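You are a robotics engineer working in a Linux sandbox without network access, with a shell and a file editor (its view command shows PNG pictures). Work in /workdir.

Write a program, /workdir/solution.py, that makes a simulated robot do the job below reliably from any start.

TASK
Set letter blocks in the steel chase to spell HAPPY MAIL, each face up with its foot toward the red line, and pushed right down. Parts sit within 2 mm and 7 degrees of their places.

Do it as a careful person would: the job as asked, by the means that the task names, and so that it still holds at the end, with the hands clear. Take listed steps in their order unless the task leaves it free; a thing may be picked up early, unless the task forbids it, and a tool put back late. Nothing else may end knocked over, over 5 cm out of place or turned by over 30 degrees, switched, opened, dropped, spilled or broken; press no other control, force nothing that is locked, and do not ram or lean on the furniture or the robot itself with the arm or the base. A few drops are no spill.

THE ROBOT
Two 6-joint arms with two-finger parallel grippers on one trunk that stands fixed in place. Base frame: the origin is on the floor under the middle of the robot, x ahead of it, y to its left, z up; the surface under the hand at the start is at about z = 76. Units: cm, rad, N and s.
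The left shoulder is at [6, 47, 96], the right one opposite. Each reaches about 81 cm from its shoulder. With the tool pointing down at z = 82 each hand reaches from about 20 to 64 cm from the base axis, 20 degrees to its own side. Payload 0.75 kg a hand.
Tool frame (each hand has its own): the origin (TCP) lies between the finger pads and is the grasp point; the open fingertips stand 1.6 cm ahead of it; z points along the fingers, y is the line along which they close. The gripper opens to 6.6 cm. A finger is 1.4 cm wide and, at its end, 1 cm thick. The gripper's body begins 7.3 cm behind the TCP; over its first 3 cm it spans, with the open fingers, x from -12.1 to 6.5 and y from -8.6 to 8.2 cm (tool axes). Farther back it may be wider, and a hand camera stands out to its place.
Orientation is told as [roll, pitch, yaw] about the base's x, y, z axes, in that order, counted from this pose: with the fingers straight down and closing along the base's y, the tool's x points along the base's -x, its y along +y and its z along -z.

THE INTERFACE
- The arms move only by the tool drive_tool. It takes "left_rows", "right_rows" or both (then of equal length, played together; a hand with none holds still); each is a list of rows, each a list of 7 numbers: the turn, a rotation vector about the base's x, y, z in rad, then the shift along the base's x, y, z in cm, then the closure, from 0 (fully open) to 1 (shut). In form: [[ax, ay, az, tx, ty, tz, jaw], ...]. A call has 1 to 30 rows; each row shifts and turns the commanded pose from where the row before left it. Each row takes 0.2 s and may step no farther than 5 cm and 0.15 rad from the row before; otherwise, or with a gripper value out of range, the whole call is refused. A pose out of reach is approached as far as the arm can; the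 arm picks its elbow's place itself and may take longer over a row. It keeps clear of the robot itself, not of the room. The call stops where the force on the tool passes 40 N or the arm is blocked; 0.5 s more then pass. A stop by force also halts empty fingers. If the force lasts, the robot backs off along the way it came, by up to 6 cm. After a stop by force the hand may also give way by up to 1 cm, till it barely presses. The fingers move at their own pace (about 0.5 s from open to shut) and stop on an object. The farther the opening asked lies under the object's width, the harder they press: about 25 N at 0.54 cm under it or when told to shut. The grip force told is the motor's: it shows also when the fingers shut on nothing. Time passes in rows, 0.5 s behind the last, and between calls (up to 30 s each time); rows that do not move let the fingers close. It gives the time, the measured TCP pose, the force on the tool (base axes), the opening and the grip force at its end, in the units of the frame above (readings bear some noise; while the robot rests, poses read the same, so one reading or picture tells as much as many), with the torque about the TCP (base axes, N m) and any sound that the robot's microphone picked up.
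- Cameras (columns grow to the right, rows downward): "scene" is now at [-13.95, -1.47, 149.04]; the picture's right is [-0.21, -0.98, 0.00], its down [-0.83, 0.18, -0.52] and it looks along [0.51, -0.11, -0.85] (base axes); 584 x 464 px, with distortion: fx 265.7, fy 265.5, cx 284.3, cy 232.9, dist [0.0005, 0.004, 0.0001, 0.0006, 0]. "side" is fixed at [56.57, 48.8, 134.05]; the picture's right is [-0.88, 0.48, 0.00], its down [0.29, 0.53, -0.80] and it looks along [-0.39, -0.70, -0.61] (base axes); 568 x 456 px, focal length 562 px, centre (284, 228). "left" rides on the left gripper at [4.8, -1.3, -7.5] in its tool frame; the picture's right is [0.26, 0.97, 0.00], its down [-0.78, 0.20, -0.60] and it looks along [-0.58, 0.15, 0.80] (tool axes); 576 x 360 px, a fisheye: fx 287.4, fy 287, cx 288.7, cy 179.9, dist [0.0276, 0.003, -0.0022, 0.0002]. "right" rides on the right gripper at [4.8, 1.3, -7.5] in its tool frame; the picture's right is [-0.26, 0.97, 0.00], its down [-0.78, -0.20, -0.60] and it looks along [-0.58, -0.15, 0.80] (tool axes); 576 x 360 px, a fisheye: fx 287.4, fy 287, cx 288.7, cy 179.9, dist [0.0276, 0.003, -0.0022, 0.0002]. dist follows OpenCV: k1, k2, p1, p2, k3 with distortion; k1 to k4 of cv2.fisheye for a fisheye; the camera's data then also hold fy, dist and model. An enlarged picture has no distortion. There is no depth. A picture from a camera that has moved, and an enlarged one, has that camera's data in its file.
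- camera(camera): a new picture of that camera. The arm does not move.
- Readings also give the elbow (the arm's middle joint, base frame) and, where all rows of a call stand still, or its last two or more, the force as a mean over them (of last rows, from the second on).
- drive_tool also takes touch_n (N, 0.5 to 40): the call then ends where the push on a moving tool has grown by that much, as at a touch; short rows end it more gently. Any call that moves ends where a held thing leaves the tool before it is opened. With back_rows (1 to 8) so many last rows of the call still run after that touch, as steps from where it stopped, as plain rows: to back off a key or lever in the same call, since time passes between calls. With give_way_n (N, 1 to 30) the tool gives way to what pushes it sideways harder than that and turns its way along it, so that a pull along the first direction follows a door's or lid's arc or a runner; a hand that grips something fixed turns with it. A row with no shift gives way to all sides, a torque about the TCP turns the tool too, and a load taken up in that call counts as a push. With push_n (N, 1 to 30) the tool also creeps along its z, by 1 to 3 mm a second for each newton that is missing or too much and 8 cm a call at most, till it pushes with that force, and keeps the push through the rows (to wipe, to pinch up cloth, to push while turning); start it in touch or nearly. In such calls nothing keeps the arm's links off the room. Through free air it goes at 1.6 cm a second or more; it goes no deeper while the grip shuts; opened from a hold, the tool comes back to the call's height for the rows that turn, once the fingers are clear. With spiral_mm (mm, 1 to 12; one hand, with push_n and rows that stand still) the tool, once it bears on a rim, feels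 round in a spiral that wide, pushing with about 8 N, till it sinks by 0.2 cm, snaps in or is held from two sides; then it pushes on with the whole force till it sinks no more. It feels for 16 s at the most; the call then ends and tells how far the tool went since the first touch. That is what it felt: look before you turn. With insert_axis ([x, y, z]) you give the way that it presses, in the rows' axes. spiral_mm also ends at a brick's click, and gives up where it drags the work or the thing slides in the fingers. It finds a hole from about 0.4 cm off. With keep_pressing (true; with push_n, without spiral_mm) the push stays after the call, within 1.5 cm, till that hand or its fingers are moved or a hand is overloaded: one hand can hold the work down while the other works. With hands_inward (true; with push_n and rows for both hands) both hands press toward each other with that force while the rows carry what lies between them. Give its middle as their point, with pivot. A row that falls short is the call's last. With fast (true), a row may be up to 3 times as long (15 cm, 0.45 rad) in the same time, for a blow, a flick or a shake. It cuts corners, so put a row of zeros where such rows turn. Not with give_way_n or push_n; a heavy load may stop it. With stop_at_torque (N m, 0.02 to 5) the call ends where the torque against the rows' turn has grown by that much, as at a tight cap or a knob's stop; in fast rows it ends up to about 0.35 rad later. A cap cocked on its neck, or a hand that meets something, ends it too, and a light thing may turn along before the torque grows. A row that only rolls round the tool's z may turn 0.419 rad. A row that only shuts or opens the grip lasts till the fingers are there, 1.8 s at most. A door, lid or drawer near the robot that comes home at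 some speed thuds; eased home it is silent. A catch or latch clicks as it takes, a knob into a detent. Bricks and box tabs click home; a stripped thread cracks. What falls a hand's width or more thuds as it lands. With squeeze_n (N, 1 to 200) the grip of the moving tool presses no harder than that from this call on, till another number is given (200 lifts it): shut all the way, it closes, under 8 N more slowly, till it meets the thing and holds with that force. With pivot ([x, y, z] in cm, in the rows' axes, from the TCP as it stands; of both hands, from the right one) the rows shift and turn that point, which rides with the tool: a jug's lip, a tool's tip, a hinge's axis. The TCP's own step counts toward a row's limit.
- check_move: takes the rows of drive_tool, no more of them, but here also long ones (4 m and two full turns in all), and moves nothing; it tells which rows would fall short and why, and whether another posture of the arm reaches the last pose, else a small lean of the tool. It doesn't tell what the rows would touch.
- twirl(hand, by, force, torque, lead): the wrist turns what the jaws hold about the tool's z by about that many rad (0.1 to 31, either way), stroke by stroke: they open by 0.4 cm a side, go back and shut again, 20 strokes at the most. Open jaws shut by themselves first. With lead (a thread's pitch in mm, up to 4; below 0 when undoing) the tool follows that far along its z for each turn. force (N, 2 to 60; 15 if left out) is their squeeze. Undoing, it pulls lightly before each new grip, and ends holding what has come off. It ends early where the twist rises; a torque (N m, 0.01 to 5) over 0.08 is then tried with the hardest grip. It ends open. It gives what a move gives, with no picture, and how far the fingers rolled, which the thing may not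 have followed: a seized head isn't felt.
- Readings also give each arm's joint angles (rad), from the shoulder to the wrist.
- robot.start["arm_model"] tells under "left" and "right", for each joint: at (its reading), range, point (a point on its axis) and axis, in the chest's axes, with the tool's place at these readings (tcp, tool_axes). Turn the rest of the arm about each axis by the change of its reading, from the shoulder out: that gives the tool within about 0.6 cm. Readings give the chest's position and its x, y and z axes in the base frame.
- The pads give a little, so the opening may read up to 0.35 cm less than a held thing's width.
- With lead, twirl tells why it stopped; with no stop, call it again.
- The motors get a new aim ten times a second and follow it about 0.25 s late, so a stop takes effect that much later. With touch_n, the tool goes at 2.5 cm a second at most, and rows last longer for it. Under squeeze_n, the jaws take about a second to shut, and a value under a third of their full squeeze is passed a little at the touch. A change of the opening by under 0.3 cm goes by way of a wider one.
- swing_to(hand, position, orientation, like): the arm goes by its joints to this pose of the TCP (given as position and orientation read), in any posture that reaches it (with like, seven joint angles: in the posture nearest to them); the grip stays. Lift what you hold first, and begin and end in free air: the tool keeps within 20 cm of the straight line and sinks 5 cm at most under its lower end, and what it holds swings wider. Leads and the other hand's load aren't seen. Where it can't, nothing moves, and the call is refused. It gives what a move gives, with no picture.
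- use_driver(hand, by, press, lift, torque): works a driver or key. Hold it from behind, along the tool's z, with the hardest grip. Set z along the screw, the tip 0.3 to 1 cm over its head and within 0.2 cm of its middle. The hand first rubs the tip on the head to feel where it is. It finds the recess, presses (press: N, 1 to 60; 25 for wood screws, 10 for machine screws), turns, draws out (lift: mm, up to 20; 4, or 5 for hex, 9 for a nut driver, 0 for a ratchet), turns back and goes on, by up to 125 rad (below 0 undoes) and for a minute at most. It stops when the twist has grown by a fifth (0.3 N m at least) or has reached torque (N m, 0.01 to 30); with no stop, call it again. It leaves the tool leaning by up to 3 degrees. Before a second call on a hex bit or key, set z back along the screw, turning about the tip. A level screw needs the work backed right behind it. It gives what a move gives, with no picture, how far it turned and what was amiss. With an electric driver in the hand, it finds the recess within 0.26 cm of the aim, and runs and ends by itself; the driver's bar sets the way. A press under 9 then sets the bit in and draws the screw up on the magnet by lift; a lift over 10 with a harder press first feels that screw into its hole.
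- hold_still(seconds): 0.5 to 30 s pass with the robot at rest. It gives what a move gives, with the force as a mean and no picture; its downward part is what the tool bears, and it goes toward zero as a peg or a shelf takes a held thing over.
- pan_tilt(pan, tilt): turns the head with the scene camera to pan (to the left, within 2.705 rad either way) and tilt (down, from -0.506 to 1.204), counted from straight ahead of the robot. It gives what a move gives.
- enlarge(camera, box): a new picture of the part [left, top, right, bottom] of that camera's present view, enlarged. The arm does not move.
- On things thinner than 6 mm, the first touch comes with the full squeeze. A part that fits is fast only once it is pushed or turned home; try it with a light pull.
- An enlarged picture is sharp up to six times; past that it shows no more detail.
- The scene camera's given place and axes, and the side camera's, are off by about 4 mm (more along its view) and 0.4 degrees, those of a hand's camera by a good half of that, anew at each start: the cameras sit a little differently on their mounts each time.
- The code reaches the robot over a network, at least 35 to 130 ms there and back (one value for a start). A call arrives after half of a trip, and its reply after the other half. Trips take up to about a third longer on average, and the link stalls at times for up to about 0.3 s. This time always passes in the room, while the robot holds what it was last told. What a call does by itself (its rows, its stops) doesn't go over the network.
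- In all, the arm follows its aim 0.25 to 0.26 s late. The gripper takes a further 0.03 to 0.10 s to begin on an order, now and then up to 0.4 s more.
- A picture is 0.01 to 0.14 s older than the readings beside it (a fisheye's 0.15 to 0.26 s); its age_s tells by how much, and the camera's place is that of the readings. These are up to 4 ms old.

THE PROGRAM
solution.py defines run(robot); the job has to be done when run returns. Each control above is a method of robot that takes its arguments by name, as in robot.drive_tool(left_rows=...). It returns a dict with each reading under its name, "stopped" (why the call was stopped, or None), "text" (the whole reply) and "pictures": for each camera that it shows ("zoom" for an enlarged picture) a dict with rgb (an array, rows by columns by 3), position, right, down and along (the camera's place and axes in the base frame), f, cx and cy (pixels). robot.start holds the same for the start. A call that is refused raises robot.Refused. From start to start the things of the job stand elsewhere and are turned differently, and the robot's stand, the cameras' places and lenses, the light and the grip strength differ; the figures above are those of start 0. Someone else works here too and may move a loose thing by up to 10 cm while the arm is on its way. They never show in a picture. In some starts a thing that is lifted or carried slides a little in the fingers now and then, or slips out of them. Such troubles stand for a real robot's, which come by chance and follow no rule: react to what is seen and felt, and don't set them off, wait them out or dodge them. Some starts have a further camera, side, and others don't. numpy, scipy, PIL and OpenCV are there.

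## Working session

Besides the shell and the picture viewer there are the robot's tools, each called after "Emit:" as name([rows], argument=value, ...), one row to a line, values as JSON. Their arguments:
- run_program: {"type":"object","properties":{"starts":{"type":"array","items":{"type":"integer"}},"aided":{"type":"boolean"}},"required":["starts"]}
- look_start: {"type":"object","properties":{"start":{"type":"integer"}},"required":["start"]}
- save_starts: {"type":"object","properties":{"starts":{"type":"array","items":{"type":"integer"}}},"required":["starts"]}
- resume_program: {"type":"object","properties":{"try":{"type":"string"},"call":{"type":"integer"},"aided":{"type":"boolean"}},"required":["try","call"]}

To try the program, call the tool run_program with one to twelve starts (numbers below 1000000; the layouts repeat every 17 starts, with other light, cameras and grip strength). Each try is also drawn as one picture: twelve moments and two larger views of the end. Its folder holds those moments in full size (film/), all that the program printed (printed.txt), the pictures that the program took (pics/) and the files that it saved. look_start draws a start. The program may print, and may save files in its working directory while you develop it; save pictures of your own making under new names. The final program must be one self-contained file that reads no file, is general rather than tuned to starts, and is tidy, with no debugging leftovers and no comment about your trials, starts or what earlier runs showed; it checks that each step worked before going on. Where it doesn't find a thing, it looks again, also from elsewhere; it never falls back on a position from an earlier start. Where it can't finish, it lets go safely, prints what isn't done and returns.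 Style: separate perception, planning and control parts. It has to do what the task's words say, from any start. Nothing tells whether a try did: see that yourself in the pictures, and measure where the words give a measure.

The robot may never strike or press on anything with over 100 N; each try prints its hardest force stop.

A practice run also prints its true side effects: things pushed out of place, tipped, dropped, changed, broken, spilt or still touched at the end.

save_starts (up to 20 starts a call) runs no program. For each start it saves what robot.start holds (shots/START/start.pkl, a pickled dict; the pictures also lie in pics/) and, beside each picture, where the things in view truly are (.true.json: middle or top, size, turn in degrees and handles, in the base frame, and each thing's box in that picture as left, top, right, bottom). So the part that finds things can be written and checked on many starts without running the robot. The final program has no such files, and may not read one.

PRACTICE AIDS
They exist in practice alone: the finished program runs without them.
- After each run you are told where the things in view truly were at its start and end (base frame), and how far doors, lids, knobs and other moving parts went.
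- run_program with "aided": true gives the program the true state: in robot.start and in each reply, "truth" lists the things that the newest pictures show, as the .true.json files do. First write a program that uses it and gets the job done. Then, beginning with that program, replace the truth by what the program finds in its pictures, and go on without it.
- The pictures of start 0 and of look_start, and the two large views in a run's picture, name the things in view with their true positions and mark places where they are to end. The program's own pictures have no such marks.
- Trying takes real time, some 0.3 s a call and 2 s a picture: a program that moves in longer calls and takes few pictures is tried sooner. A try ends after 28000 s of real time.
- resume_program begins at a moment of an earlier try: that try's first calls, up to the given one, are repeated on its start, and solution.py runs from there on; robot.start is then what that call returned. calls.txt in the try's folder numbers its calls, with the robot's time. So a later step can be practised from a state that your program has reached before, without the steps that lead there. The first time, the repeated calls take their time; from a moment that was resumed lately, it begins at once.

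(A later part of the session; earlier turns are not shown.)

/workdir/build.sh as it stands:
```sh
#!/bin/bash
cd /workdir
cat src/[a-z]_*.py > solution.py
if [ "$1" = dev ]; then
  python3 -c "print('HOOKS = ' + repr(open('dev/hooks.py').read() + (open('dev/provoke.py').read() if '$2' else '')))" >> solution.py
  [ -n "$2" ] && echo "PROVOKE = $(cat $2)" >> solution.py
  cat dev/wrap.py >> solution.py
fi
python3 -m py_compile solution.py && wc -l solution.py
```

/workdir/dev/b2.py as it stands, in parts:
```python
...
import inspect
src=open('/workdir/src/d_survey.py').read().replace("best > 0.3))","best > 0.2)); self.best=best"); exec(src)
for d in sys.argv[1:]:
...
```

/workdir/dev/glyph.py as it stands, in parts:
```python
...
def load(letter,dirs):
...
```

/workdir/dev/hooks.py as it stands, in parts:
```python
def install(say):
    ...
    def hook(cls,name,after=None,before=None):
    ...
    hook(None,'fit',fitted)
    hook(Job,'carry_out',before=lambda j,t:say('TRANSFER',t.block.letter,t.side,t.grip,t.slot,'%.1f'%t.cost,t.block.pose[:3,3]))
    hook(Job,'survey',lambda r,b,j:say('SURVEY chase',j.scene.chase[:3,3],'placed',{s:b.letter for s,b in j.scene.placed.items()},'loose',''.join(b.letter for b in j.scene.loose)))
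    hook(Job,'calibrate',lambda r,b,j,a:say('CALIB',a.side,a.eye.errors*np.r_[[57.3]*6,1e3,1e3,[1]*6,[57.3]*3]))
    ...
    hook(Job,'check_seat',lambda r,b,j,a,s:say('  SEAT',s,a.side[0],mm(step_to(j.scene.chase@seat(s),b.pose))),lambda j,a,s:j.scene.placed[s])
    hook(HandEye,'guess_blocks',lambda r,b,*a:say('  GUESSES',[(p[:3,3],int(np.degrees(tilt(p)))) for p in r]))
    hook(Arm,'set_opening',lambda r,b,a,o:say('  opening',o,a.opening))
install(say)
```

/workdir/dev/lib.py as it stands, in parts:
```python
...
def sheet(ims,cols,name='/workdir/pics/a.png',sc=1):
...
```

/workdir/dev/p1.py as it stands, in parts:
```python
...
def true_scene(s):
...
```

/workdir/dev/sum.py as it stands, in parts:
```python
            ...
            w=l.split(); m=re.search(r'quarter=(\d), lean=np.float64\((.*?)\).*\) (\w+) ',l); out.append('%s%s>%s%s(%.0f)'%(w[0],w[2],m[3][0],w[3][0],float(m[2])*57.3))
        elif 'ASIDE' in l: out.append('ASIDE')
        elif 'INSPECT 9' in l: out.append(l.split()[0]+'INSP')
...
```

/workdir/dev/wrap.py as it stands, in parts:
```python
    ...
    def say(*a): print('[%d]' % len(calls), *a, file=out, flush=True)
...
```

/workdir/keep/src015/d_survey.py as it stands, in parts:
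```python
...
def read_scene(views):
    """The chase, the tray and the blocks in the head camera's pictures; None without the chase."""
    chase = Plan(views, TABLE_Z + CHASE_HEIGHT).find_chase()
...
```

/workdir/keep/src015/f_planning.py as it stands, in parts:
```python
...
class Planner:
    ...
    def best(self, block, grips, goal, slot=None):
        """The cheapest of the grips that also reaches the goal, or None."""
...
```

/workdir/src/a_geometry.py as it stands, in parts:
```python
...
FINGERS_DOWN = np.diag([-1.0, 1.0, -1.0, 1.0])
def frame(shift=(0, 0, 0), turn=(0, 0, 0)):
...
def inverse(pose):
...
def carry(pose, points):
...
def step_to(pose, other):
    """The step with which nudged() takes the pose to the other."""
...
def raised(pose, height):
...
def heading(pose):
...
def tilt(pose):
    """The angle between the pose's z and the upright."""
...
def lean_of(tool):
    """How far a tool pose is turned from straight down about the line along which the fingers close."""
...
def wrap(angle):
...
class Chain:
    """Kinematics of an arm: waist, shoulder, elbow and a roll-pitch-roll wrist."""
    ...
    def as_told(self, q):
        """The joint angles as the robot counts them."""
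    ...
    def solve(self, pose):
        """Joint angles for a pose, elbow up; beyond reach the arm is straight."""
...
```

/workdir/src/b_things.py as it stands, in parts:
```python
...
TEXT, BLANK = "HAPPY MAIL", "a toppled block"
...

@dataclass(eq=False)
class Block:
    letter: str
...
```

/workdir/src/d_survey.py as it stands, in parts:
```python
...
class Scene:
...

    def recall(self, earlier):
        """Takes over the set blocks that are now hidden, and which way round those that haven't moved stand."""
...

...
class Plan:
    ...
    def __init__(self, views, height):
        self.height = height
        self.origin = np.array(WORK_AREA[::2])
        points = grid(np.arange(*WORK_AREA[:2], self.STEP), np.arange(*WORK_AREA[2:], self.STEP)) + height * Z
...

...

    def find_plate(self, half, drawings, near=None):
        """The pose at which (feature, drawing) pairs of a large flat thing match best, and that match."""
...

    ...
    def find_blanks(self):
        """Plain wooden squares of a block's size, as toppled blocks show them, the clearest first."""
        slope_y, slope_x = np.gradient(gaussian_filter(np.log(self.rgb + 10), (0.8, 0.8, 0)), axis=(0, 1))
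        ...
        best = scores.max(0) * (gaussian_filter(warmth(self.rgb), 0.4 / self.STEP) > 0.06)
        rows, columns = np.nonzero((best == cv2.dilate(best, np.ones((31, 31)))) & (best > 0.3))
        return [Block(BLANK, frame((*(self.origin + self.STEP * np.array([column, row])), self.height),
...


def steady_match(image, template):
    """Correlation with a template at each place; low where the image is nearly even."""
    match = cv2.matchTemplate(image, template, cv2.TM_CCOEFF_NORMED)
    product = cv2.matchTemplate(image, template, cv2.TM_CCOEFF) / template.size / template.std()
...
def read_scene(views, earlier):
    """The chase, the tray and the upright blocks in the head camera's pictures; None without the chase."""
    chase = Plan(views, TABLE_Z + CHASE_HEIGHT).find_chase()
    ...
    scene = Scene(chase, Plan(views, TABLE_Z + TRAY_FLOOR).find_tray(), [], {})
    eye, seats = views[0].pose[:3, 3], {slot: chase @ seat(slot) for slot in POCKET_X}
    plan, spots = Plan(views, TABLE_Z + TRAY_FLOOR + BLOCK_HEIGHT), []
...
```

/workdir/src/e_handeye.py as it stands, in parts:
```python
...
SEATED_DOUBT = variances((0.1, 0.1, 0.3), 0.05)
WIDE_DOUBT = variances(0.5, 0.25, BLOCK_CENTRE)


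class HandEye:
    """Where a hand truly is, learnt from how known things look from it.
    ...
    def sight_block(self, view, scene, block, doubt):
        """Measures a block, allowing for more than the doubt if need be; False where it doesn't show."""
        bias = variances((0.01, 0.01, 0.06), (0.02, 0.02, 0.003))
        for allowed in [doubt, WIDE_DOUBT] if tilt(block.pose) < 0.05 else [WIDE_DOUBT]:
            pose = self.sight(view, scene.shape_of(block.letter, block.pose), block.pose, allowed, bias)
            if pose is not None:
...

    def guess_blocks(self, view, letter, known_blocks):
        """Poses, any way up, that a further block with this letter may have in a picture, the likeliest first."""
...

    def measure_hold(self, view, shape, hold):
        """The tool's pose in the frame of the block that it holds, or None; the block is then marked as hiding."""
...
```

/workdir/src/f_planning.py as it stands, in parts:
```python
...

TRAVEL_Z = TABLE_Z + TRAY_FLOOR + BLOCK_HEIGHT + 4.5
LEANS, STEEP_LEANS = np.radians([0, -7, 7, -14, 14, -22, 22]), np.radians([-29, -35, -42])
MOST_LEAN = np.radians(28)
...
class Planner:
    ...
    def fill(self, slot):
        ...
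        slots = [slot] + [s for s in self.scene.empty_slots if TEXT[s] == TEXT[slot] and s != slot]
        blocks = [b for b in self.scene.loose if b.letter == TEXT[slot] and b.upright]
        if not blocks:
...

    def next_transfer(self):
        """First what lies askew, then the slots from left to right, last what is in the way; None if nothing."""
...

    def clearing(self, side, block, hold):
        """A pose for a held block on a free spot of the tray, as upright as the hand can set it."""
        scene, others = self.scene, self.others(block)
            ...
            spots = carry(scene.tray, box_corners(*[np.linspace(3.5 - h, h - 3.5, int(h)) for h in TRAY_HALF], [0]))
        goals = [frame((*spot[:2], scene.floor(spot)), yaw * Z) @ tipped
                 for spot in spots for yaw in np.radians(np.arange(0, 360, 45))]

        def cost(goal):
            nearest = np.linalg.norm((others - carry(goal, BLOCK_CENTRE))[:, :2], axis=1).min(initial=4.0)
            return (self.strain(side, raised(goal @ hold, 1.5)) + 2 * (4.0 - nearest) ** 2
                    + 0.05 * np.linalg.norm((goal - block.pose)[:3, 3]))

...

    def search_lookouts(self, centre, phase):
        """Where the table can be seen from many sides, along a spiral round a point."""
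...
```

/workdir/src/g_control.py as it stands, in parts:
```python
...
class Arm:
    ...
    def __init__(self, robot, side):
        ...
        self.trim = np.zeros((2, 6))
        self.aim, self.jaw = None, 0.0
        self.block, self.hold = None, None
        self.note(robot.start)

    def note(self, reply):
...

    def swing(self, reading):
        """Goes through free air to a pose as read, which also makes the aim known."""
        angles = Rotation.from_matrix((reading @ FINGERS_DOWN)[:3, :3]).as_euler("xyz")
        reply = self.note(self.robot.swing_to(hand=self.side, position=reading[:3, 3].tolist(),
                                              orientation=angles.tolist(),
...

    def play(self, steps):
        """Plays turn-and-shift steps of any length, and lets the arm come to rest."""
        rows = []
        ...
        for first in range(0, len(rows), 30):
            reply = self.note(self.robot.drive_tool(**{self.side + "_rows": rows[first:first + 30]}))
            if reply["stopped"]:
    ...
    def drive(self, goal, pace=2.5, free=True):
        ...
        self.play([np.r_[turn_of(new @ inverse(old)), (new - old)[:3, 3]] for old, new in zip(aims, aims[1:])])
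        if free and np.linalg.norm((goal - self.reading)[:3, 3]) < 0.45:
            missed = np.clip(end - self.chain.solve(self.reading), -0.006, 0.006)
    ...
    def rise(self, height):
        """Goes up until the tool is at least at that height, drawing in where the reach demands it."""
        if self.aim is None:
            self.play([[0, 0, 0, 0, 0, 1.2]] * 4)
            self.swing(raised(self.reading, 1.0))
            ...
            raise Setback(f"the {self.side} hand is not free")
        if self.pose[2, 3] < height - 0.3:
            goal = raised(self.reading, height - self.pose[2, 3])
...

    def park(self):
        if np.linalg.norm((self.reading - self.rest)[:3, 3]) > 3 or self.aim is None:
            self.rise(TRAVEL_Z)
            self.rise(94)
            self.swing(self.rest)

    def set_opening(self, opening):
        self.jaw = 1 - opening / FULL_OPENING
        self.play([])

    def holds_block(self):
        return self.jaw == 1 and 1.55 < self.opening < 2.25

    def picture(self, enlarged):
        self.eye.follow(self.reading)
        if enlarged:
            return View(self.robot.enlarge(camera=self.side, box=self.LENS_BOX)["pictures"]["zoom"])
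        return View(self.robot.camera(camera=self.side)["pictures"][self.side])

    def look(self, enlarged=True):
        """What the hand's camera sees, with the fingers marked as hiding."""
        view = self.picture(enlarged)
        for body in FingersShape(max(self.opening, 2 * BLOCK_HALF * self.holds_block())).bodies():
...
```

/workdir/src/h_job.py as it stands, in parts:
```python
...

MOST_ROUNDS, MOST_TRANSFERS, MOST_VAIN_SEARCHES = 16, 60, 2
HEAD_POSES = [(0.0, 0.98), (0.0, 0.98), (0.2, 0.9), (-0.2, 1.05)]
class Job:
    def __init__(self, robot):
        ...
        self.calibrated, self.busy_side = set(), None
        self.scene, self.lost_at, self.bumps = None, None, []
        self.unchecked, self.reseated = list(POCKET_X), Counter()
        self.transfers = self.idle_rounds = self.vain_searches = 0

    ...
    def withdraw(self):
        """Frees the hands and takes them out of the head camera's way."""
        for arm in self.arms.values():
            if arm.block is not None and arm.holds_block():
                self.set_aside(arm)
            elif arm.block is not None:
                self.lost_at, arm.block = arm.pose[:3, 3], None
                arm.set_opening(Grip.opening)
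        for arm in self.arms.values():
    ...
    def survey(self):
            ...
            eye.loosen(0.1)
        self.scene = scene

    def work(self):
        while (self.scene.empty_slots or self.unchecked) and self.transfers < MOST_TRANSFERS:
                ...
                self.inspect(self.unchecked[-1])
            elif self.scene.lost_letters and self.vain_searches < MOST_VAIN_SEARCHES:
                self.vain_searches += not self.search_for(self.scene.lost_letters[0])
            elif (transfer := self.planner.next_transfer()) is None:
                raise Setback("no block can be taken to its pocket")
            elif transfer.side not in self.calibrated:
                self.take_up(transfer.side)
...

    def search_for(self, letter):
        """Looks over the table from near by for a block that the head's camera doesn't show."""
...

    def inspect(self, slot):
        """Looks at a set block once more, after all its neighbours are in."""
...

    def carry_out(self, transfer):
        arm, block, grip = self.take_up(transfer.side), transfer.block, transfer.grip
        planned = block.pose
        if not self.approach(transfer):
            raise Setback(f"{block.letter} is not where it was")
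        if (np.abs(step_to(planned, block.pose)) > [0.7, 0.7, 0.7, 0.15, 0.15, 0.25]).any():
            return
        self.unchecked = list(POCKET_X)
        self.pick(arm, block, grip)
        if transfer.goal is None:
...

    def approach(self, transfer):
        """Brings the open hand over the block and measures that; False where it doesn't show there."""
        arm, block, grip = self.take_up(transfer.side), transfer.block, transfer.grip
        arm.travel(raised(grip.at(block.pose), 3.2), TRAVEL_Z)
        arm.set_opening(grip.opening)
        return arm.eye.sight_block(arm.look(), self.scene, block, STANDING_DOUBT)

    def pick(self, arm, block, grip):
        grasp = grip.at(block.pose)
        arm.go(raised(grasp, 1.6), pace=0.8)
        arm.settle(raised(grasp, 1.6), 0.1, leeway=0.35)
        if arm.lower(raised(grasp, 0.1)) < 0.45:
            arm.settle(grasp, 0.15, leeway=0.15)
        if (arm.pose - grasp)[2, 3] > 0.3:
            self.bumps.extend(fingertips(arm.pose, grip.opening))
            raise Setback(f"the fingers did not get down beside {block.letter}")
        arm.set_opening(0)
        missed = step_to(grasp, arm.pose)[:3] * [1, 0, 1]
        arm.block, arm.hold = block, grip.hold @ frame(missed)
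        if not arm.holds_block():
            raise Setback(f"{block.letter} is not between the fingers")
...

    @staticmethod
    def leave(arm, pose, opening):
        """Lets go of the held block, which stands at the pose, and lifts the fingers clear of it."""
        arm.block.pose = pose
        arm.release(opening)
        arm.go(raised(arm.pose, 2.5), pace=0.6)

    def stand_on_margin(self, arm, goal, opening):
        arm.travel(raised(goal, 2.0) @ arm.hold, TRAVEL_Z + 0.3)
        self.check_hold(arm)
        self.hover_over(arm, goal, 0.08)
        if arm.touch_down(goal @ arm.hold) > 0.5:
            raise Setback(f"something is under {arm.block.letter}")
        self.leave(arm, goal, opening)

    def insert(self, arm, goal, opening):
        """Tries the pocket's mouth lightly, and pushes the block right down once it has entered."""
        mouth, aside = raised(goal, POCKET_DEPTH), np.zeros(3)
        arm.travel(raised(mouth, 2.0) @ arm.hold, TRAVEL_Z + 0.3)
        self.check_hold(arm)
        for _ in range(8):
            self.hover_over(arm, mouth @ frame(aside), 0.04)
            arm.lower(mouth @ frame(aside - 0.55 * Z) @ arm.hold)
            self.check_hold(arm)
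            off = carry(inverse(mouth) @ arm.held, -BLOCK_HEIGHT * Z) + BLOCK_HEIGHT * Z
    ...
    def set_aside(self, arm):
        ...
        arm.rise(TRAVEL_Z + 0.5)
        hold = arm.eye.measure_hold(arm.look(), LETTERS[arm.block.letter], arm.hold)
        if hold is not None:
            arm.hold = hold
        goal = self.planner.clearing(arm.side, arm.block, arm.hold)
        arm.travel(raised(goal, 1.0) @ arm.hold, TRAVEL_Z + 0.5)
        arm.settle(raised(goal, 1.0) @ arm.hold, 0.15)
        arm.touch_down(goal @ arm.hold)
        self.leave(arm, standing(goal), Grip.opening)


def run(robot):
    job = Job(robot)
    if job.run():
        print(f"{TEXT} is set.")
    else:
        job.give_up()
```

```bash
cd /workdir; cp -r src keep/src017_mid; python3 - <<'E'
import re
def sub(f,a,b):
    s=open(f).read(); assert s.count(a)==1,(f,s.count(a),a[:60]); open(f,'w').write(s.replace(a,b))
def between(f,a,b,new):
    s=open(f).read(); i=s.index(a); j=s.index(b,i); open(f,'w').write(s[:i]+new+s[j:])

# ---- things
f='src/b_things.py'
sub(f,'''@dataclass(eq=False)
class Block:''','''def lying(pose, quarter):
    """The pose of a block that lies where one stands at the given pose, with its face toward one of the sides."""
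    middle = carry(pose, (BLOCK_HALF - BLOCK_HEIGHT) * Z)
    return frame(middle, (heading(pose) + quarter * np.pi / 2) * Z) @ frame(turn=np.pi / 2 * Y) @ frame(-BLOCK_CENTRE)


@dataclass(eq=False)
class Block:''')

# ---- survey
f='src/d_survey.py'
sub(f,'''    def recall(self, earlier):''','''    def has_room_for(self, block):
        return all(np.linalg.norm((block.pose - other.pose)[:2, 3]) > 1.7 for other in self.blocks)

    def add_letters(self, views):
        """Takes in the upright blocks that the pictures show."""
        plan = Plan(views, TABLE_Z + TRAY_FLOOR + BLOCK_HEIGHT)
        seats = {slot: self.chase @ seat(slot) for slot in POCKET_X}
        for block in plan.find_letters([goal[:2, 3] for goal in seats.values()]):
            spot = block.pose[:3, 3]
            slot = next((slot for slot, goal in seats.items() if within(goal, (0.35, 0.35), spot)), None)
            block.pose[:3, 3] = plan.lifted(spot, self.floor(spot) + BLOCK_HEIGHT if slot is None else seats[slot][2, 3])
            if self.has_room_for(block) and slot is None:
                self.loose.append(block)
            elif self.has_room_for(block):
                self.placed[slot] = block

    def add_blanks(self, views):
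        """Takes in what may be toppled blocks; until their faces are found they count as standing."""
        plan = Plan(views, TABLE_Z + TRAY_FLOOR + 2 * BLOCK_HALF)
        for pose in plan.find_blanks():
            floor = self.floor(pose[:3, 3])
            pose[:3, 3] = *plan.lifted(pose[:3, 3], floor + 2 * BLOCK_HALF)[:2], floor + BLOCK_HEIGHT
            if self.has_room_for(block := Block(BLANK, pose)):
                self.loose.append(block)

    def recall(self, earlier):''')
sub(f,'''        self.height = height
        self.origin''','''        self.height, self.eye = height, views[0].pose[:3, 3]
        self.origin''')
sub(f,'''    def find_plate(self''','''    def lifted(self, spot, height):
        """Where something truly is that shows at a spot of the plan but lies at another height."""
        return self.eye + (spot - self.eye) * (height - self.eye[2]) / (self.height - self.eye[2])

    def find_plate(self''')
sub(f,'''        """Plain wooden squares of a block's size, as toppled blocks show them, the clearest first."""''','''        """The poses of plain wooden squares of a block's size, as toppled blocks show them, the clearest first."""''')
between(f,'''        rows, columns = np.nonzero((best == cv2.dilate(best''','''

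def steady_match''','''        rows, columns = np.nonzero((best == cv2.dilate(best, np.ones((31, 31)))) & (best > 0.58))
        return [frame((*(self.origin + self.STEP * np.array([column, row])), self.height),
                      yaws[scores[:, row, column].argmax()] * Z)
                for row, column in sorted(zip(rows, columns), key=lambda spot: -best[spot])]
''')
s=open(f).read(); i=s.index("    eye, seats = views[0].pose"); 
s=s[:i]+'''    scene.add_letters(views)
    if earlier is not None:
        scene.recall(earlier)
    scene.proofread()
    if scene.lost_letters:
        scene.add_blanks(views)
    return scene
'''
s=s.replace('''"""The chase, the tray and the upright blocks in the head''','''"""The chase, the tray and the blocks in the head''')
open(f,'w').write(s)

# ---- hand eye
f='src/e_handeye.py'
sub(f,'''WIDE_DOUBT = variances(0.5, 0.25, BLOCK_CENTRE)
''','''WIDE_DOUBT = variances(0.5, 0.25, BLOCK_CENTRE)
LYING_DOUBT = variances(0.2, 0.06)
BLOCK_BIAS = variances((0.01, 0.01, 0.06), (0.02, 0.02, 0.003))
''')
sub(f,'''        bias = variances((0.01, 0.01, 0.06), (0.02, 0.02, 0.003))
''','')
sub(f,"block.pose, allowed, bias)","block.pose, allowed, BLOCK_BIAS)")
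between(f,'''    def guess_blocks(''','''    def measure_hold''','''    @staticmethod
    def sight_blank(view, scene, block):
        """Looks for a toppled block in the place of this one, and takes it for that; False where there is none."""
        floor = scene.floor(block.pose[:3, 3])
        for pose in Plan([view], floor + 2 * BLOCK_HALF).find_blanks():
            if within(block.pose, (0.9, 0.9), pose[:3, 3]):
                turn = wrap(4 * (heading(pose) - heading(block.pose))) / 4
                block.pose = frame((*pose[:2, 3], floor + BLOCK_HEIGHT), (heading(block.pose) + turn) * Z)
                block.letter, block.foot_known = BLANK, True
                return True
        return False

    def read_face(self, view, pose):
        """The block whose face, with any letter any way round, shows at this pose; None if that side is plain."""
        def match(block):
            prior = self.in_camera(block.pose)
            return search(view, LETTERS[block.letter].patterns(inverse(prior)[:3, 3]), prior, LYING_DOUBT, 600)[1]

        block = max((Block.as_seen(letter, pose @ frame(turn=quarter * np.pi / 2 * Z))
                     for letter in LETTERS for quarter in range(4)), key=match)
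        block.pose = self.sight(view, LETTERS[block.letter], block.pose, LYING_DOUBT, BLOCK_BIAS)
        return None if block.pose is None else block

''')

# ---- planning
f='src/f_planning.py'
sub(f,"blocks = [b for b in self.scene.loose if b.letter == TEXT[slot] and b.upright]","blocks = [b for b in self.scene.loose if b.letter == TEXT[slot] and not self.askew(b)]")
between(f,'''    def next_transfer(self):''','''    def clearing''','''    def on_chase(self, block):
        return within(self.scene.chase, CHASE_HALF, block.pose[:3, 3])

    def askew(self, block):
        """Whether a block has to be set aside before it can go to a pocket."""
        if block.letter == BLANK:
            return bool(self.scene.lost_letters)
        return not block.upright or (self.on_chase(block) and not block.foot_known)

    def next_transfer(self):
        """First what lies askew, then the slots from left to right, last what is in the way; None if nothing."""
        useful = itertools.chain(map(self.aside, filter(self.askew, self.scene.loose)),
                                 map(self.fill, self.scene.empty_slots))
        return cheapest(useful, FAIR_COST) or cheapest(map(self.aside, filter(self.on_chase, self.scene.loose)))

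''')
s=open(f).read(); i=s.index("    def search_lookouts")
s=s[:i]+'''    def overviews(self):
        """Where the hands' cameras can see the whole of the chase and the tray from, part by part."""
        for y, x, yaw in itertools.product((0, -12, 12, -24, 24), (34, 42), (0, np.pi / 2)):
            yield from self.ranked((0, side, frame((x, y, TRAVEL_Z + 5), np.sign(eye.chain.shoulder[1]) * -yaw * Z) @ FINGERS_DOWN)
                                   for side, eye in self.eyes.items())[:1]
'''
open(f,'w').write(s)

# ---- control
f='src/g_control.py'
sub(f,'''        self.aim, self.jaw = None, 0.0
        self.block, self.hold = None, None
        self.note(robot.start)
''','''        self.jaw, self.block, self.hold = 0.0, None, None
        self.note(robot.start)
        self.guess_aim()
''')
sub(f,'''    def swing(self, reading):''','''    def guess_aim(self):
        """Estimates the commanded pose, which isn't known at the start or after a stop."""
        q = self.chain.solve(self.reading)
        self.aim, self.aim_known = self.chain.pose(q + self.lag(q, 0)), False

    def check(self, reply):
        if self.note(reply)["stopped"]:
            self.guess_aim()
            raise Setback(f"the {self.side} hand was stopped: {reply['stopped']}")

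    def swing(self, reading):''')
between(f,'''        reply = self.note(self.robot.swing_to(''','''
    def play''','''        self.check(self.robot.swing_to(hand=self.side, position=reading[:3, 3].tolist(), orientation=angles.tolist(),
                                       like=self.chain.as_told(self.chain.solve(reading)).tolist()))
        self.aim, self.aim_known = reading, True
''')
between(f,'''            reply = self.note(self.robot.drive_tool(''','''
    def lag''','''            self.check(self.robot.drive_tool(**{self.side + "_rows": rows[first:first + 30]}))
''')
sub(f,"        if free and np.linalg.norm(","        if free and self.aim_known and np.linalg.norm(")
between(f,'''        if self.aim is None:
            self.play(''','''        if self.pose[2, 3] < height - 0.3''','')
between(f,'''    def park(self):''','''    def set_opening''','''    def park(self):
        if np.linalg.norm((self.reading - self.rest)[:3, 3]) > 3 or not self.aim_known:
            self.rise(TRAVEL_Z)
            self.rise(SWING_Z)
            try:
                self.swing(self.rest)
            except self.robot.Refused:
                self.drive(self.rest)
                self.swing(self.rest)

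''')
sub(f,"1.55 < self.opening < 2.25","1.55 < self.opening < 2.45")
sub(f,'''        self.eye.follow(self.reading)
        if enlarged:
            return View(self.robot.enlarge(camera=self.side, box=self.LENS_BOX)["pictures"]["zoom"])
        return View(self.robot.camera(camera=self.side)["pictures"][self.side])
''','''        self.eye.follow(self.reading)
        if enlarged:
            view = View(self.robot.enlarge(camera=self.side, box=self.LENS_BOX)["pictures"]["zoom"])
        else:
            view = View(self.robot.camera(camera=self.side)["pictures"][self.side])
        view.pose = self.pose @ inverse(self.eye.mount)
        return view
''')
sub('src/f_planning.py',"TRAVEL_Z = TABLE_Z + TRAY_FLOOR + BLOCK_HEIGHT + 4.5\n","TRAVEL_Z, SWING_Z = TABLE_Z + TRAY_FLOOR + BLOCK_HEIGHT + 4.5, TABLE_Z + 18\n")

# ---- job
f='src/h_job.py'
sub(f,"MOST_ROUNDS, MOST_TRANSFERS, MOST_VAIN_SEARCHES = 16, 60, 2","MOST_ROUNDS, MOST_TRANSFERS = 16, 80")
sub(f,"self.scene, self.lost_at, self.bumps = None, None, []","self.scene, self.bumps = None, []")
sub(f,"self.transfers = self.idle_rounds = self.vain_searches = 0","self.transfers = self.idle_rounds = 0")
between(f,'''            if arm.block is not None and arm.holds_block():''','''        for arm in self.arms.values():
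            arm.park()''','''            if arm.block is not None and not arm.holds_block():
                arm.block = None
                arm.set_opening(Grip.opening)
            if not arm.aim_known:
                arm.park()
            if arm.block is not None:
                self.set_aside(arm)
''')
between(f,'''            elif self.scene.lost_letters and self.vain''','''            elif transfer.side not in self.calibrated''','''            elif (transfer := self.planner.next_transfer()) is None:
                self.search()
''')
between(f,'''    def search_for(self, letter):''','''    def inspect''','''    def search(self):
        """Looks over the table from near by for blocks that the head's camera doesn't show."""
        if not self.scene.lost_letters:
            raise Setback("no block can be taken to its pocket")
        known = len(self.scene.blocks)
        while self.overviews and len(self.scene.blocks) == known:
            view = self.look_from(*self.overviews.pop(0)).look(enlarged=False)
            self.scene.add_letters([view])
            self.scene.proofread()
            self.scene.add_blanks([view])
        if len(self.scene.blocks) == known:
            raise Setback("not found: " + ", ".join(self.scene.lost_letters))

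''')
sub(f,'''        self.scene = scene
''','''        self.scene = scene
        self.overviews = list(self.planner.overviews())
''')
sub(f,"self.scene, self.bumps = None, []","self.scene, self.bumps, self.overviews = None, [], []")
between(f,'''    def carry_out(self, transfer):''','''        self.unchecked = list(POCKET_X)
        self.pick''','''    def carry_out(self, transfer):
        arm, block, grip = self.approach(transfer), transfer.block, transfer.grip
        if not self.confirm(arm, block):
            return
''')
sub(f,'''            self.set_aside(arm)
        elif transfer.slot is None:''','''            self.set_aside(arm)
            if block.letter == BLANK:
                self.turn_up(block)
        elif transfer.slot is None:''')
between(f,'''    def approach(self, transfer):''','''    def pick(''','''    def approach(self, transfer):
        """The arm, with its open hand over the block."""
        arm = self.take_up(transfer.side)
        arm.travel(raised(transfer.grip.at(transfer.block.pose), 3.2), TRAVEL_Z)
        arm.set_opening(transfer.grip.opening)
        return arm

    def confirm(self, arm, block):
        """Measures the block under the hand; False where it is so different that the plan has to be made anew."""
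        view, planned = arm.look(), replace(block)
        seen = block.letter != BLANK and arm.eye.sight_block(view, self.scene, block, STANDING_DOUBT)
        if seen or arm.eye.sight_blank(view, self.scene, block):
            return (block.letter == planned.letter
                    and (np.abs(step_to(planned.pose, block.pose)) < [0.7, 0.7, 0.7, 0.15, 0.15, 0.25]).all())
        if block.letter != BLANK:
            raise Setback(f"{block.letter} is not where it was")
        self.scene.loose.remove(block)
        return False

''')
sub(f,'''        hold = arm.eye.measure_hold(arm.look(), LETTERS[arm.block.letter], arm.hold)
        if hold is not None:
            arm.hold = hold
''','''        if arm.block.letter != BLANK:
            hold = arm.eye.measure_hold(arm.look(), LETTERS[arm.block.letter], arm.hold)
            arm.hold = arm.hold if hold is None else hold
''')
sub(f,'''        self.leave(arm, standing(goal), Grip.opening)
''','''        self.leave(arm, standing(goal), Grip.opening)

    def turn_up(self, blank):
        """Stands a toppled block up from the side that shows its letter; if none does, rolls it over."""
        self.scene.loose.remove(blank)
        ways = [self.planner.aside(Block(BLANK, lying(blank.pose, quarter))) for quarter in range(4)]
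        way = None
        for way in sorted(filter(None, ways), key=lambda transfer: -transfer.cost):
            arm = self.approach(way)
            if block := arm.eye.read_face(arm.look(), way.block.pose):
                way = self.planner.aside(block)
                break
        if way is None:
            raise Setback("no hand gets at the toppled block")
        self.scene.loose.append(way.block)
        arm = self.approach(way)
        self.pick(arm, way.block, way.grip)
        self.set_aside(arm)
''')
s=open('dev/hooks.py').read()
s=s.replace('''    hook(HandEye,'guess_blocks',lambda r,b,*a:say('  GUESSES',[(p[:3,3],int(np.degrees(tilt(p)))) for p in r]))
''','''    hook(HandEye,'read_face',lambda r,b,e,v,p:say('  FACE',r and r.letter,'at',p[:3,3],p[:3,2]))
    hook(Plan,'find_blanks',lambda r,b,p:say('  BLANKS',[(x[:2,3],int(np.degrees(heading(x)))) for x in r]))
    hook(Job,'turn_up',before=lambda j,b:say('TURNUP',b.pose[:3,3]))
    hook(Job,'search',before=lambda j:say('SEARCH',j.scene.lost_letters))
''').replace("t.block.letter,t.side","t.block.letter.replace(BLANK,'?'),t.side").replace("''.join(b.letter for b in j.scene.loose)","''.join(b.letter.replace(BLANK,'?') for b in j.scene.loose)")
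open('dev/hooks.py','w').write(s)
s=open('dev/sum.py').read()
s=s.replace("        elif 'ASIDE' in l","        elif 'TURNUP' in l: out.append('TURNUP')\n        elif 'SEARCH' in l: out.append('SEARCH')\n        elif 'PROVOKE' in l: out.append('PROVOKE')\n        elif ' FACE ' in l: out.append('f:'+l.split()[2])\n        elif 'ASIDE' in l")
open('dev/sum.py','w').write(s)
E
./build.sh dev; cat dev/p1.py
```

```text
1720 solution.py
exec(open('/workdir/dev/lib.py').read())
def true_scene(s):
    th={}
    for f in glob.glob(f'shots/{s}/pics/*.true.json'):
        for t in json.load(open(f))['things']:
            if 'centre' in t: th[(t['name'],tuple(t['centre']))]=t
    T=list(th.values()); c=[t for t in T if 'chase' in t['name']]
    if not c: return None
    chase=frame((*c[0]['centre'][:2],77.4),-np.pi/2*Z)
    B=[Block(t['name'].split()[1].upper(),frame((*t['centre'][:2],t['foot_top_z'][1]),np.radians(t['yaw']+0)*Z)) for t in T if t['name'].endswith('block')]
    return Scene(chase,frame(chase[:3,3]+[12.4,1,-1],-np.pi/2*Z),B,{})
if __name__=='__main__':
  for s in map(int,sys.argv[1:]):
    st=pickle.load(open(f'shots/{s}/start.pkl','rb')); sc=true_scene(s)
    if sc is None: print(s,'no chase'); continue
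    eyes={k:HandEye(Chain(st,k),st,k) for k in('left','right')}
    o=[]; t0=time.time(); n=len(sc.loose)
    while (t:=Planner(sc,eyes,[]).next_transfer()) and len(o)<15:
        o.append('%s%s%s%d/%d/%.1f%s'%(t.block.letter,'*' if t.slot is None else '',t.side[0],t.grip.quarter,round(np.degrees(t.grip.lean)),t.cost,'' if t.grip.opening==3 else 'n'))
        t.block.pose=t.goal
        if t.slot is not None: sc.loose.remove(t.block); sc.placed[t.slot]=t.block
    if len(sc.placed)<9: o.append('| chase %s LEFT '%sc.chase[:2,3]+' '.join('%s(%.0f,%.0f,%.0f)'%(b.letter,*b.pose[:2,3],np.degrees(heading(b.pose))) for b in sc.loose))
    print(s,n,len(sc.placed),'%.0fs'%(time.time()-t0),*o)
```

```bash
cd /workdir; cat > /tmp/q.py <<'E'
exec(open('/workdir/dev/p1.py').read().split("if __name__")[0])
st=pickle.load(open('shots/0/start.pkl','rb')); sc=true_scene(0); sc.loose=[]
eyes={k:HandEye(Chain(st,k),st,k) for k in('left','right')}
print(eyes['left'].chain.limits.T)
P=Planner(sc,eyes,[])
for x in (22,30,38,43,48):
  for y in (-18,-9,0,9):
    o=''
    for yaw in range(0,360,45):
        t=P.aside(Block(BLANK,lying(frame((x,y,78.73),np.radians(yaw)*Z),0)))
        o+=' %10s'%('-' if t is None else '%s%d/%.0f'%(t.side[0],np.degrees(lean_of(t.grip.at(t.block.pose))),t.cost))
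    print(x,'%3d'%y,o)
E
python3 /tmp/q.py
```

```text
[[-3.054 -1.815  0.035 -3.054 -1.833 -3.054]
 [ 3.054  1.222  3.107  3.054  2.199  3.054]]
22 -18      r-42/8          -     l-42/8     r-42/8     r-42/8     r-35/9     r-42/8     r-42/8
22  -9      r-42/8     l-42/8     l-42/8     l-42/8     r-42/8     r-42/8     r-42/8     r-42/8
22   0      r-42/8     l-42/8     l-42/8     l-42/8     l-42/8     r-42/8     r-42/8     r-42/8
22   9      l-42/8     l-42/8     l-42/8     l-42/8     l-42/8     l-42/8     r-42/8     r-42/8
30 -18     r-29/70          -    r-29/70    r-29/70    r-29/70    r-29/70    r-29/70    r-29/70
30  -9     r-29/70    l-29/71    l-29/70    l-29/70    r-29/70    r-29/70    r-29/70    r-29/70
30   0           -    l-29/70    l-29/70    l-29/70    l-29/70    r-29/70    r-29/70    r-29/70
30   9      l-42/8     l-42/8     l-42/8     l-42/8     l-42/8     l-42/8     r-42/8     r-42/9
38 -18      r-42/8          -     r-42/8     r-42/8     r-42/8     r-35/9     r-42/8     r-42/8
38  -9     r-29/12          -     l-42/8     l-42/8     r-42/8     r-42/8     r-42/8     r-42/8
38   0           -     l-42/8     l-42/8     l-42/8     l-42/8     r-42/8     r-42/8     r-42/8
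38   9     l-29/12     l-42/8     l-42/8     l-42/8     l-42/8     l-42/8     r-42/8          -
43 -18     r-35/10          -     r-42/9     r-42/8     r-42/8     r-42/8     r-42/8     r-42/8
43  -9           -          -     l-42/8     l-42/8     r-42/8     r-35/9     r-42/8     r-42/8
43   0           -          -     l-42/8     l-42/8     l-42/8     r-42/8     r-42/8          -
43   9           -     l-42/8     l-42/8     l-35/9     l-42/8     r-42/8     r-42/8          -
48 -18           -          -    r-29/12     r-42/8     r-42/8     r-42/8     r-42/8     r-42/8
48  -9           -          -          -     l-42/8     r-42/8     r-42/8     r-42/8    r-29/12
48   0           -          -     l-42/8     l-42/8     l-42/8     r-42/8     r-42/8          -
48   9           -    l-29/12     l-42/8     l-42/8     l-42/8     r-42/8          -          -
```

View /workdir/start0/pics/000_scene.png

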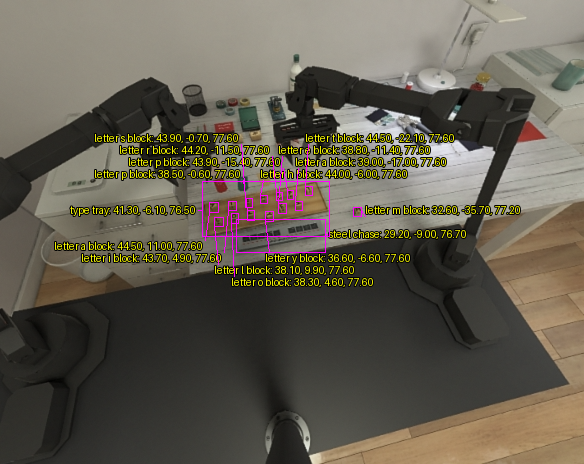

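```bash
cd /workdir; python3 - <<'E'
exec(open('/workdir/dev/lib.py').read())
sheet([np.array(Image.open(glob.glob(f'shots/{i}/pics/*scene.png')[0]).convert('RGB'))[60:400,60:520] for i in (1,2,3,4,6,7,8,9,10)],3,sc=1)
E
```

```text
(no output)
```

View /workdir/pics/a.png

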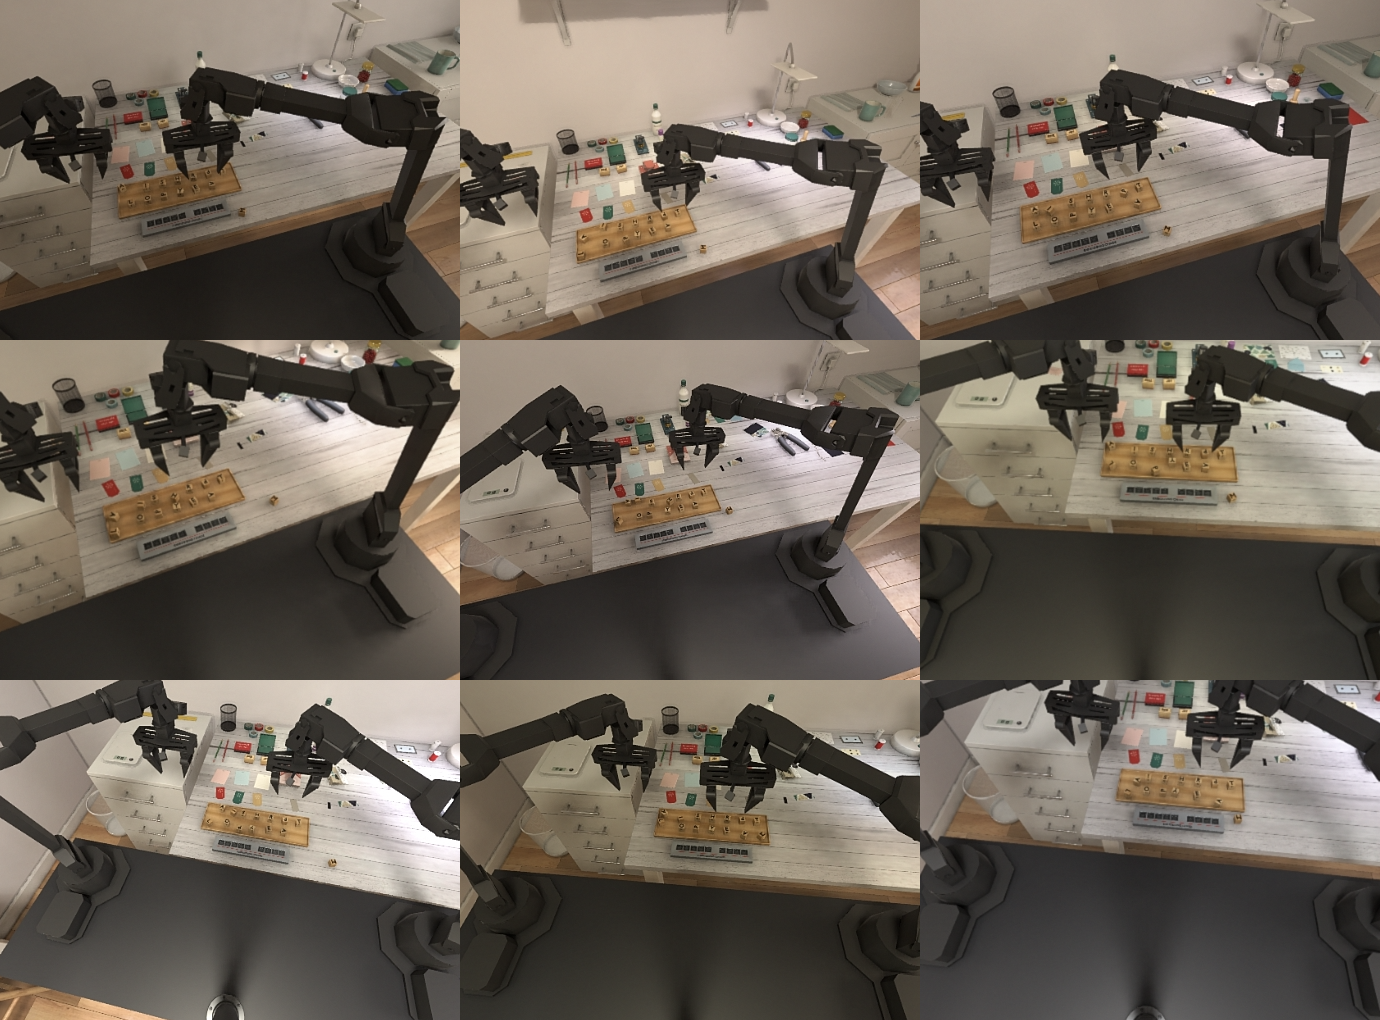

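```bash
cd /workdir; python3 - <<'E'
def sub(f,a,b):
    s=open(f).read(); assert s.count(a)==1,(f,s.count(a),a[:60]); open(f,'w').write(s.replace(a,b))
f='src/f_planning.py'
sub(f,'''    def clearing(self, side, block, hold):
        """A pose for a held block on a free spot of the tray, as upright as the hand can set it."""''','''    def clearing(self, side, block, hold, yaw):
        """A pose for a held block on a free spot of the tray, as upright as the hand can set it, best at that yaw."""''')
sub(f,'''        goals = [frame((*spot[:2], scene.floor(spot)), yaw * Z) @ tipped
                 for spot in spots for yaw in np.radians(np.arange(0, 360, 45))]''','''        goals = [frame((*spot[:2], scene.floor(spot)), (yaw + eighth * np.pi / 4) * Z) @ tipped
                 for spot in spots for eighth in range(8)]''')
sub(f,'''            nearest = np.linalg.norm((others - carry(goal, BLOCK_CENTRE))[:, :2], axis=1).min(initial=4.0)
            return (self.strain(side, raised(goal @ hold, 1.5)) + 2 * (4.0 - nearest) ** 2
                    + 0.05 * np.linalg.norm((goal - block.pose)[:3, 3]))''','''            nearest = np.linalg.norm((others - carry(goal, BLOCK_CENTRE))[:, :2], axis=1).min(initial=4.0)
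            return (self.strain(side, raised(goal @ hold, 1.5)) + 2 * (4.0 - nearest) ** 2
                    + 0.1 * np.linalg.norm((goal - scene.chase)[:3, 3]) + 0.1 * abs(wrap(heading(goal) - yaw)))''')
f='src/h_job.py'
sub(f,'''        goal = self.planner.clearing(arm.side, arm.block, arm.hold)
''','''        yaw = self.chance.uniform(-np.pi, np.pi) if arm.block.letter == BLANK else heading(self.scene.chase)
        goal = self.planner.clearing(arm.side, arm.block, arm.hold, yaw)
''')
sub(f,'''        self.transfers = self.idle_rounds = 0
''','''        self.transfers = self.idle_rounds = 0
        self.chance = np.random.default_rng(0)
''')
E
echo "{1:('drop',0.2),3:('drop',0.7),5:('onto',1.4),7:('drop',0.9),10:('drop',0.4)}" > dev/pv2.txt; ./build.sh dev dev/pv2.txt
```

```text
1723 solution.py
```

Emit:
run_program(starts=[5,0,14], aided=true)

```text
start 5: the program ran to its end; ended at 3023 s after 1353 calls; force stops 0; side effects: none; picture: runs/018_start5/film.png
truly, at the start (base frame, cm): letter h block middle [48.1, 3.6, 77.6], turned -10.0 degrees; letter a block middle [43.7, -6.9, 77.6], turned 175.0 degrees; letter p block middle [43.4, 9.5, 77.6], turned -2.0 degrees; letter p block middle [49.1, -6.8, 77.6], turned 100.0 degrees; letter y block middle [43.5, 4.0, 77.6], turned -100.0 degrees; letter m block middle [42.4, -13.7, 77.6], turned 54.0 degrees; letter a block middle [47.5, 22.5, 77.6], turned -117.0 degrees; letter i block middle [48.6, 14.9, 77.6], turned -89.0 degrees; letter l block middle [43.1, 20.0, 77.6], turned -81.0 degrees; steel chase middle [34.2, 1.0, 76.7], turned -90.0 degrees; letter e block middle [43.6, -1.2, 77.6], turned -77.0 degrees; letter r block middle [49.0, -1.5, 77.6], turned -99.0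 degrees; type tray middle [46.2, 4.0, 76.5], turned -89.0 degrees; letter t block middle [49.2, -12.0, 77.6], turned -79.0 degrees; letter s block middle [48.8, 9.4, 77.6], turned -99.0 degrees; letter o block middle [43.2, 14.8, 77.6], turned -94.0 degrees
truly, at the end (base frame, cm): letter h block middle [34.8, 12.0, 77.7], turned -90.0 degrees; letter a block middle [43.3, 5.1, 77.4], turned 1.0 degrees; letter p block middle [34.8, 4.6, 77.7], turned -90.0 degrees; letter p block middle [34.8, 7.1, 77.7], turned -91.0 degrees; letter y block middle [34.8, 2.2, 77.7], turned -90.0 degrees; letter m block middle [34.8, -2.7, 77.7], turned -90.0 degrees; letter a block middle [34.8, 9.6, 77.7], turned -90.0 degrees; letter i block middle [34.8, -7.6, 77.7], turned -90.0 degrees; letter l block middle [34.8, -10.0, 77.7], turned -90.0 degrees; letter o block middle [44.1, 14.9, 77.6], turned -101.0 degrees; patterned paper strip middle [64.9, -35.2, 76.1]; black card strip middle [62.3, -27.5, 76.0]
Looking again: provoked
Looking again: provoked
Looking again: provoked
Looking again: provoked
Looking again: provoked
Looking again: a toppled block is not between the fingers
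Looking again: a toppled block is not between the fingers
Looking again: the fingers did not get down beside a toppled block
Looking again: the fingers did not get down beside a toppled block
Not set: A in place 8
Not checked: H in place 1, A in place 2, P in place 3, P in place 4, Y in place 5, M in place 7, I in place 9, L in place 10

start 0: the program ran to its end; ended at 960 s after 494 calls; force stops 0; side effects: none; picture: runs/018_start0/film.png
truly, at the start (base frame, cm): letter h block middle [44.0, -6.0, 77.6], turned -94.0 degrees; letter a block middle [39.0, -17.0, 77.6], turned 175.0 degrees; letter p block middle [38.5, -0.6, 77.6], turned -1.0 degrees; letter p block middle [43.9, -15.4, 77.6], turned -89.0 degrees; letter y block middle [36.6, -6.6, 77.6], turned -162.0 degrees; letter m block middle [32.6, -35.7, 77.2], turned -93.0 degrees; letter a block middle [44.5, 11.0, 77.6], turned -151.0 degrees; letter i block middle [43.7, 4.9, 77.6], turned -88.0 degrees; letter l block middle [38.1, 9.9, 77.6], turned -81.0 degrees; letter e block middle [38.8, -11.4, 77.6], turned -76.0 degrees; letter t block middle [44.5, -22.1, 77.6], turned -79.0 degrees; letter r block middle [44.2, -11.5, 77.6], turned -99.0 degrees; steel chase middle [29.2, -9.0, 76.7], turned -90.0 degrees; type tray middle [41.3, -6.1, 76.5], turned -88.0 degrees; letter o block middle [38.3, 4.6, 77.6], turned -93.0 degrees; letter s block middle [43.9, -0.7, 77.6], turned -99.0 degrees
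truly, at the end (base frame, cm): letter h block middle [29.8, 2.1, 77.7], turned -90.0 degrees; letter a block middle [33.4, -15.6, 77.0], turned 92.0 degrees; letter p block middle [29.8, -2.8, 77.7], turned -89.0 degrees; letter p block middle [38.3, -5.1, 77.4], turned 121.0 degrees; letter y block middle [29.8, -7.8, 77.7], turned -90.0 degrees; letter m block middle [29.8, -12.6, 77.7], turned -90.0 degrees; letter a block middle [29.8, -0.4, 77.7], turned -90.0 degrees; letter i block middle [43.7, 4.9, 77.6], turned -88.0 degrees; letter l block middle [38.1, 9.9, 77.6], turned -81.0 degrees; letter t block middle [44.5, -22.1, 77.6], turned -79.0 degrees; black card strip middle [57.3, -37.5, 76.0]; patterned paper strip middle [59.9, -45.2, 76.1]; card scrap middle [54.5, -23.5, 76.0], turned -76.0 degrees; letter e block middle [38.8, -11.4, 77.6], turned -76.0 degrees; letter r block middle [44.2, -11.5, 77.6], turned -99.0 degrees; steel chase middle [29.2, -9.0, 76.7], turned -90.0 degrees
truly, parts that move: letter scale tare button slides from 0 (shut) to 2 (open) mm: -0 at the start, -0 to -0 on the way, -0 at the end
Looking again: provoked
Looking again: provoked
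Looking again: provoked
Looking again: provoked
Looking again: provoked
Looking again: I is not where it was
Looking again: I is not where it was
Looking again: I is not where it was
Looking again: I is not where it was
Looking again: I is not where it was
Looking again: I is not where it was
Looking again: I is not where it was
Looking again: I is not where it was
Looking again: I is not where it was
Looking again: I is not where it was
Looking again: I is not where it was
Not set: P in place 4, A in place 8, I in place 9, L in place 10
Not checked: H in place 1, A in place 2, P in place 3, Y in place 5, M in place 7

start 14: the program ran to its end; ended at 1704 s after 936 calls; force stops 0; side effects: none; picture: runs/018_start14/film.png
truly, at the start (base frame, cm): letter h block middle [43.8, -7.5, 77.6], turned -150.0 degrees; letter a block middle [38.9, -19.9, 77.6], turned 174.0 degrees; letter p block middle [38.9, -3.4, 77.6], turned -3.0 degrees; letter p block middle [42.9, -18.2, 77.6], turned -169.0 degrees; letter y block middle [38.9, -9.0, 77.6], turned -101.0 degrees; letter m block middle [27.8, -27.8, 77.2], turned -143.0 degrees; letter a block middle [44.3, 7.0, 77.6], turned -82.0 degrees; letter i block middle [44.3, 1.8, 77.6], turned -90.0 degrees; letter l block middle [38.6, 9.4, 77.6], turned 102.0 degrees; letter e block middle [38.9, -14.2, 77.6], turned -78.0 degrees; letter r block middle [44.3, -14.6, 77.6], turned -100.0 degrees; letter t block middle [44.3, -25.1, 77.6], turned -81.0 degrees; type tray middle [41.6, -9.0, 76.5], turned -90.0 degrees; steel chase middle [29.2, -9.0, 76.7], turned -90.0 degrees; letter s block middle [44.3, -3.7, 77.6], turned -101.0 degrees; letter o block middle [38.9, 1.8, 77.6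], turned -95.0 degrees
truly, at the end (base frame, cm): letter h block middle [29.8, 2.1, 77.7], turned -90.0 degrees; letter a block middle [29.8, -15.1, 77.7], turned -90.0 degrees; letter p block middle [29.8, -2.9, 77.7], turned -90.0 degrees; letter p block middle [29.8, -5.3, 77.7], turned -90.0 degrees; letter y block middle [29.8, -7.7, 77.7], turned -90.0 degrees; letter m block middle [29.8, -12.6, 77.7], turned -90.0 degrees; letter a block middle [29.8, -0.5, 77.7], turned -90.0 degrees; letter i block middle [29.8, -17.5, 77.7], turned -90.0 degrees; letter l block middle [29.8, -20.0, 77.7], turned -90.0 degrees; letter t block middle [44.4, -25.1, 77.6], turned -81.0 degrees; black card strip middle [57.3, -37.5, 76.0]; patterned paper strip middle [59.8, -45.2, 76.1]; letter e block middle [39.0, -14.2, 77.6], turned -78.0 degrees; card scrap middle [54.5, -23.5, 76.0], turned -76.0 degrees; letter r block middle [44.4, -14.6, 77.6], turned -101.0 degrees; steel chase middle [29.2, -9.0, 76.7], turned -90.0 degrees
truly, parts that move: letter scale tare button slides from 0 (shut) to 2 (open) mm: -0 at the start, -0 to -0 on the way, -0 at the end
Looking again: provoked
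Looking again: provoked
Looking again: provoked
Looking again: the fingers did not get down beside P
Looking again: provoked
Looking again: provoked
HAPPY MAIL is set.
```

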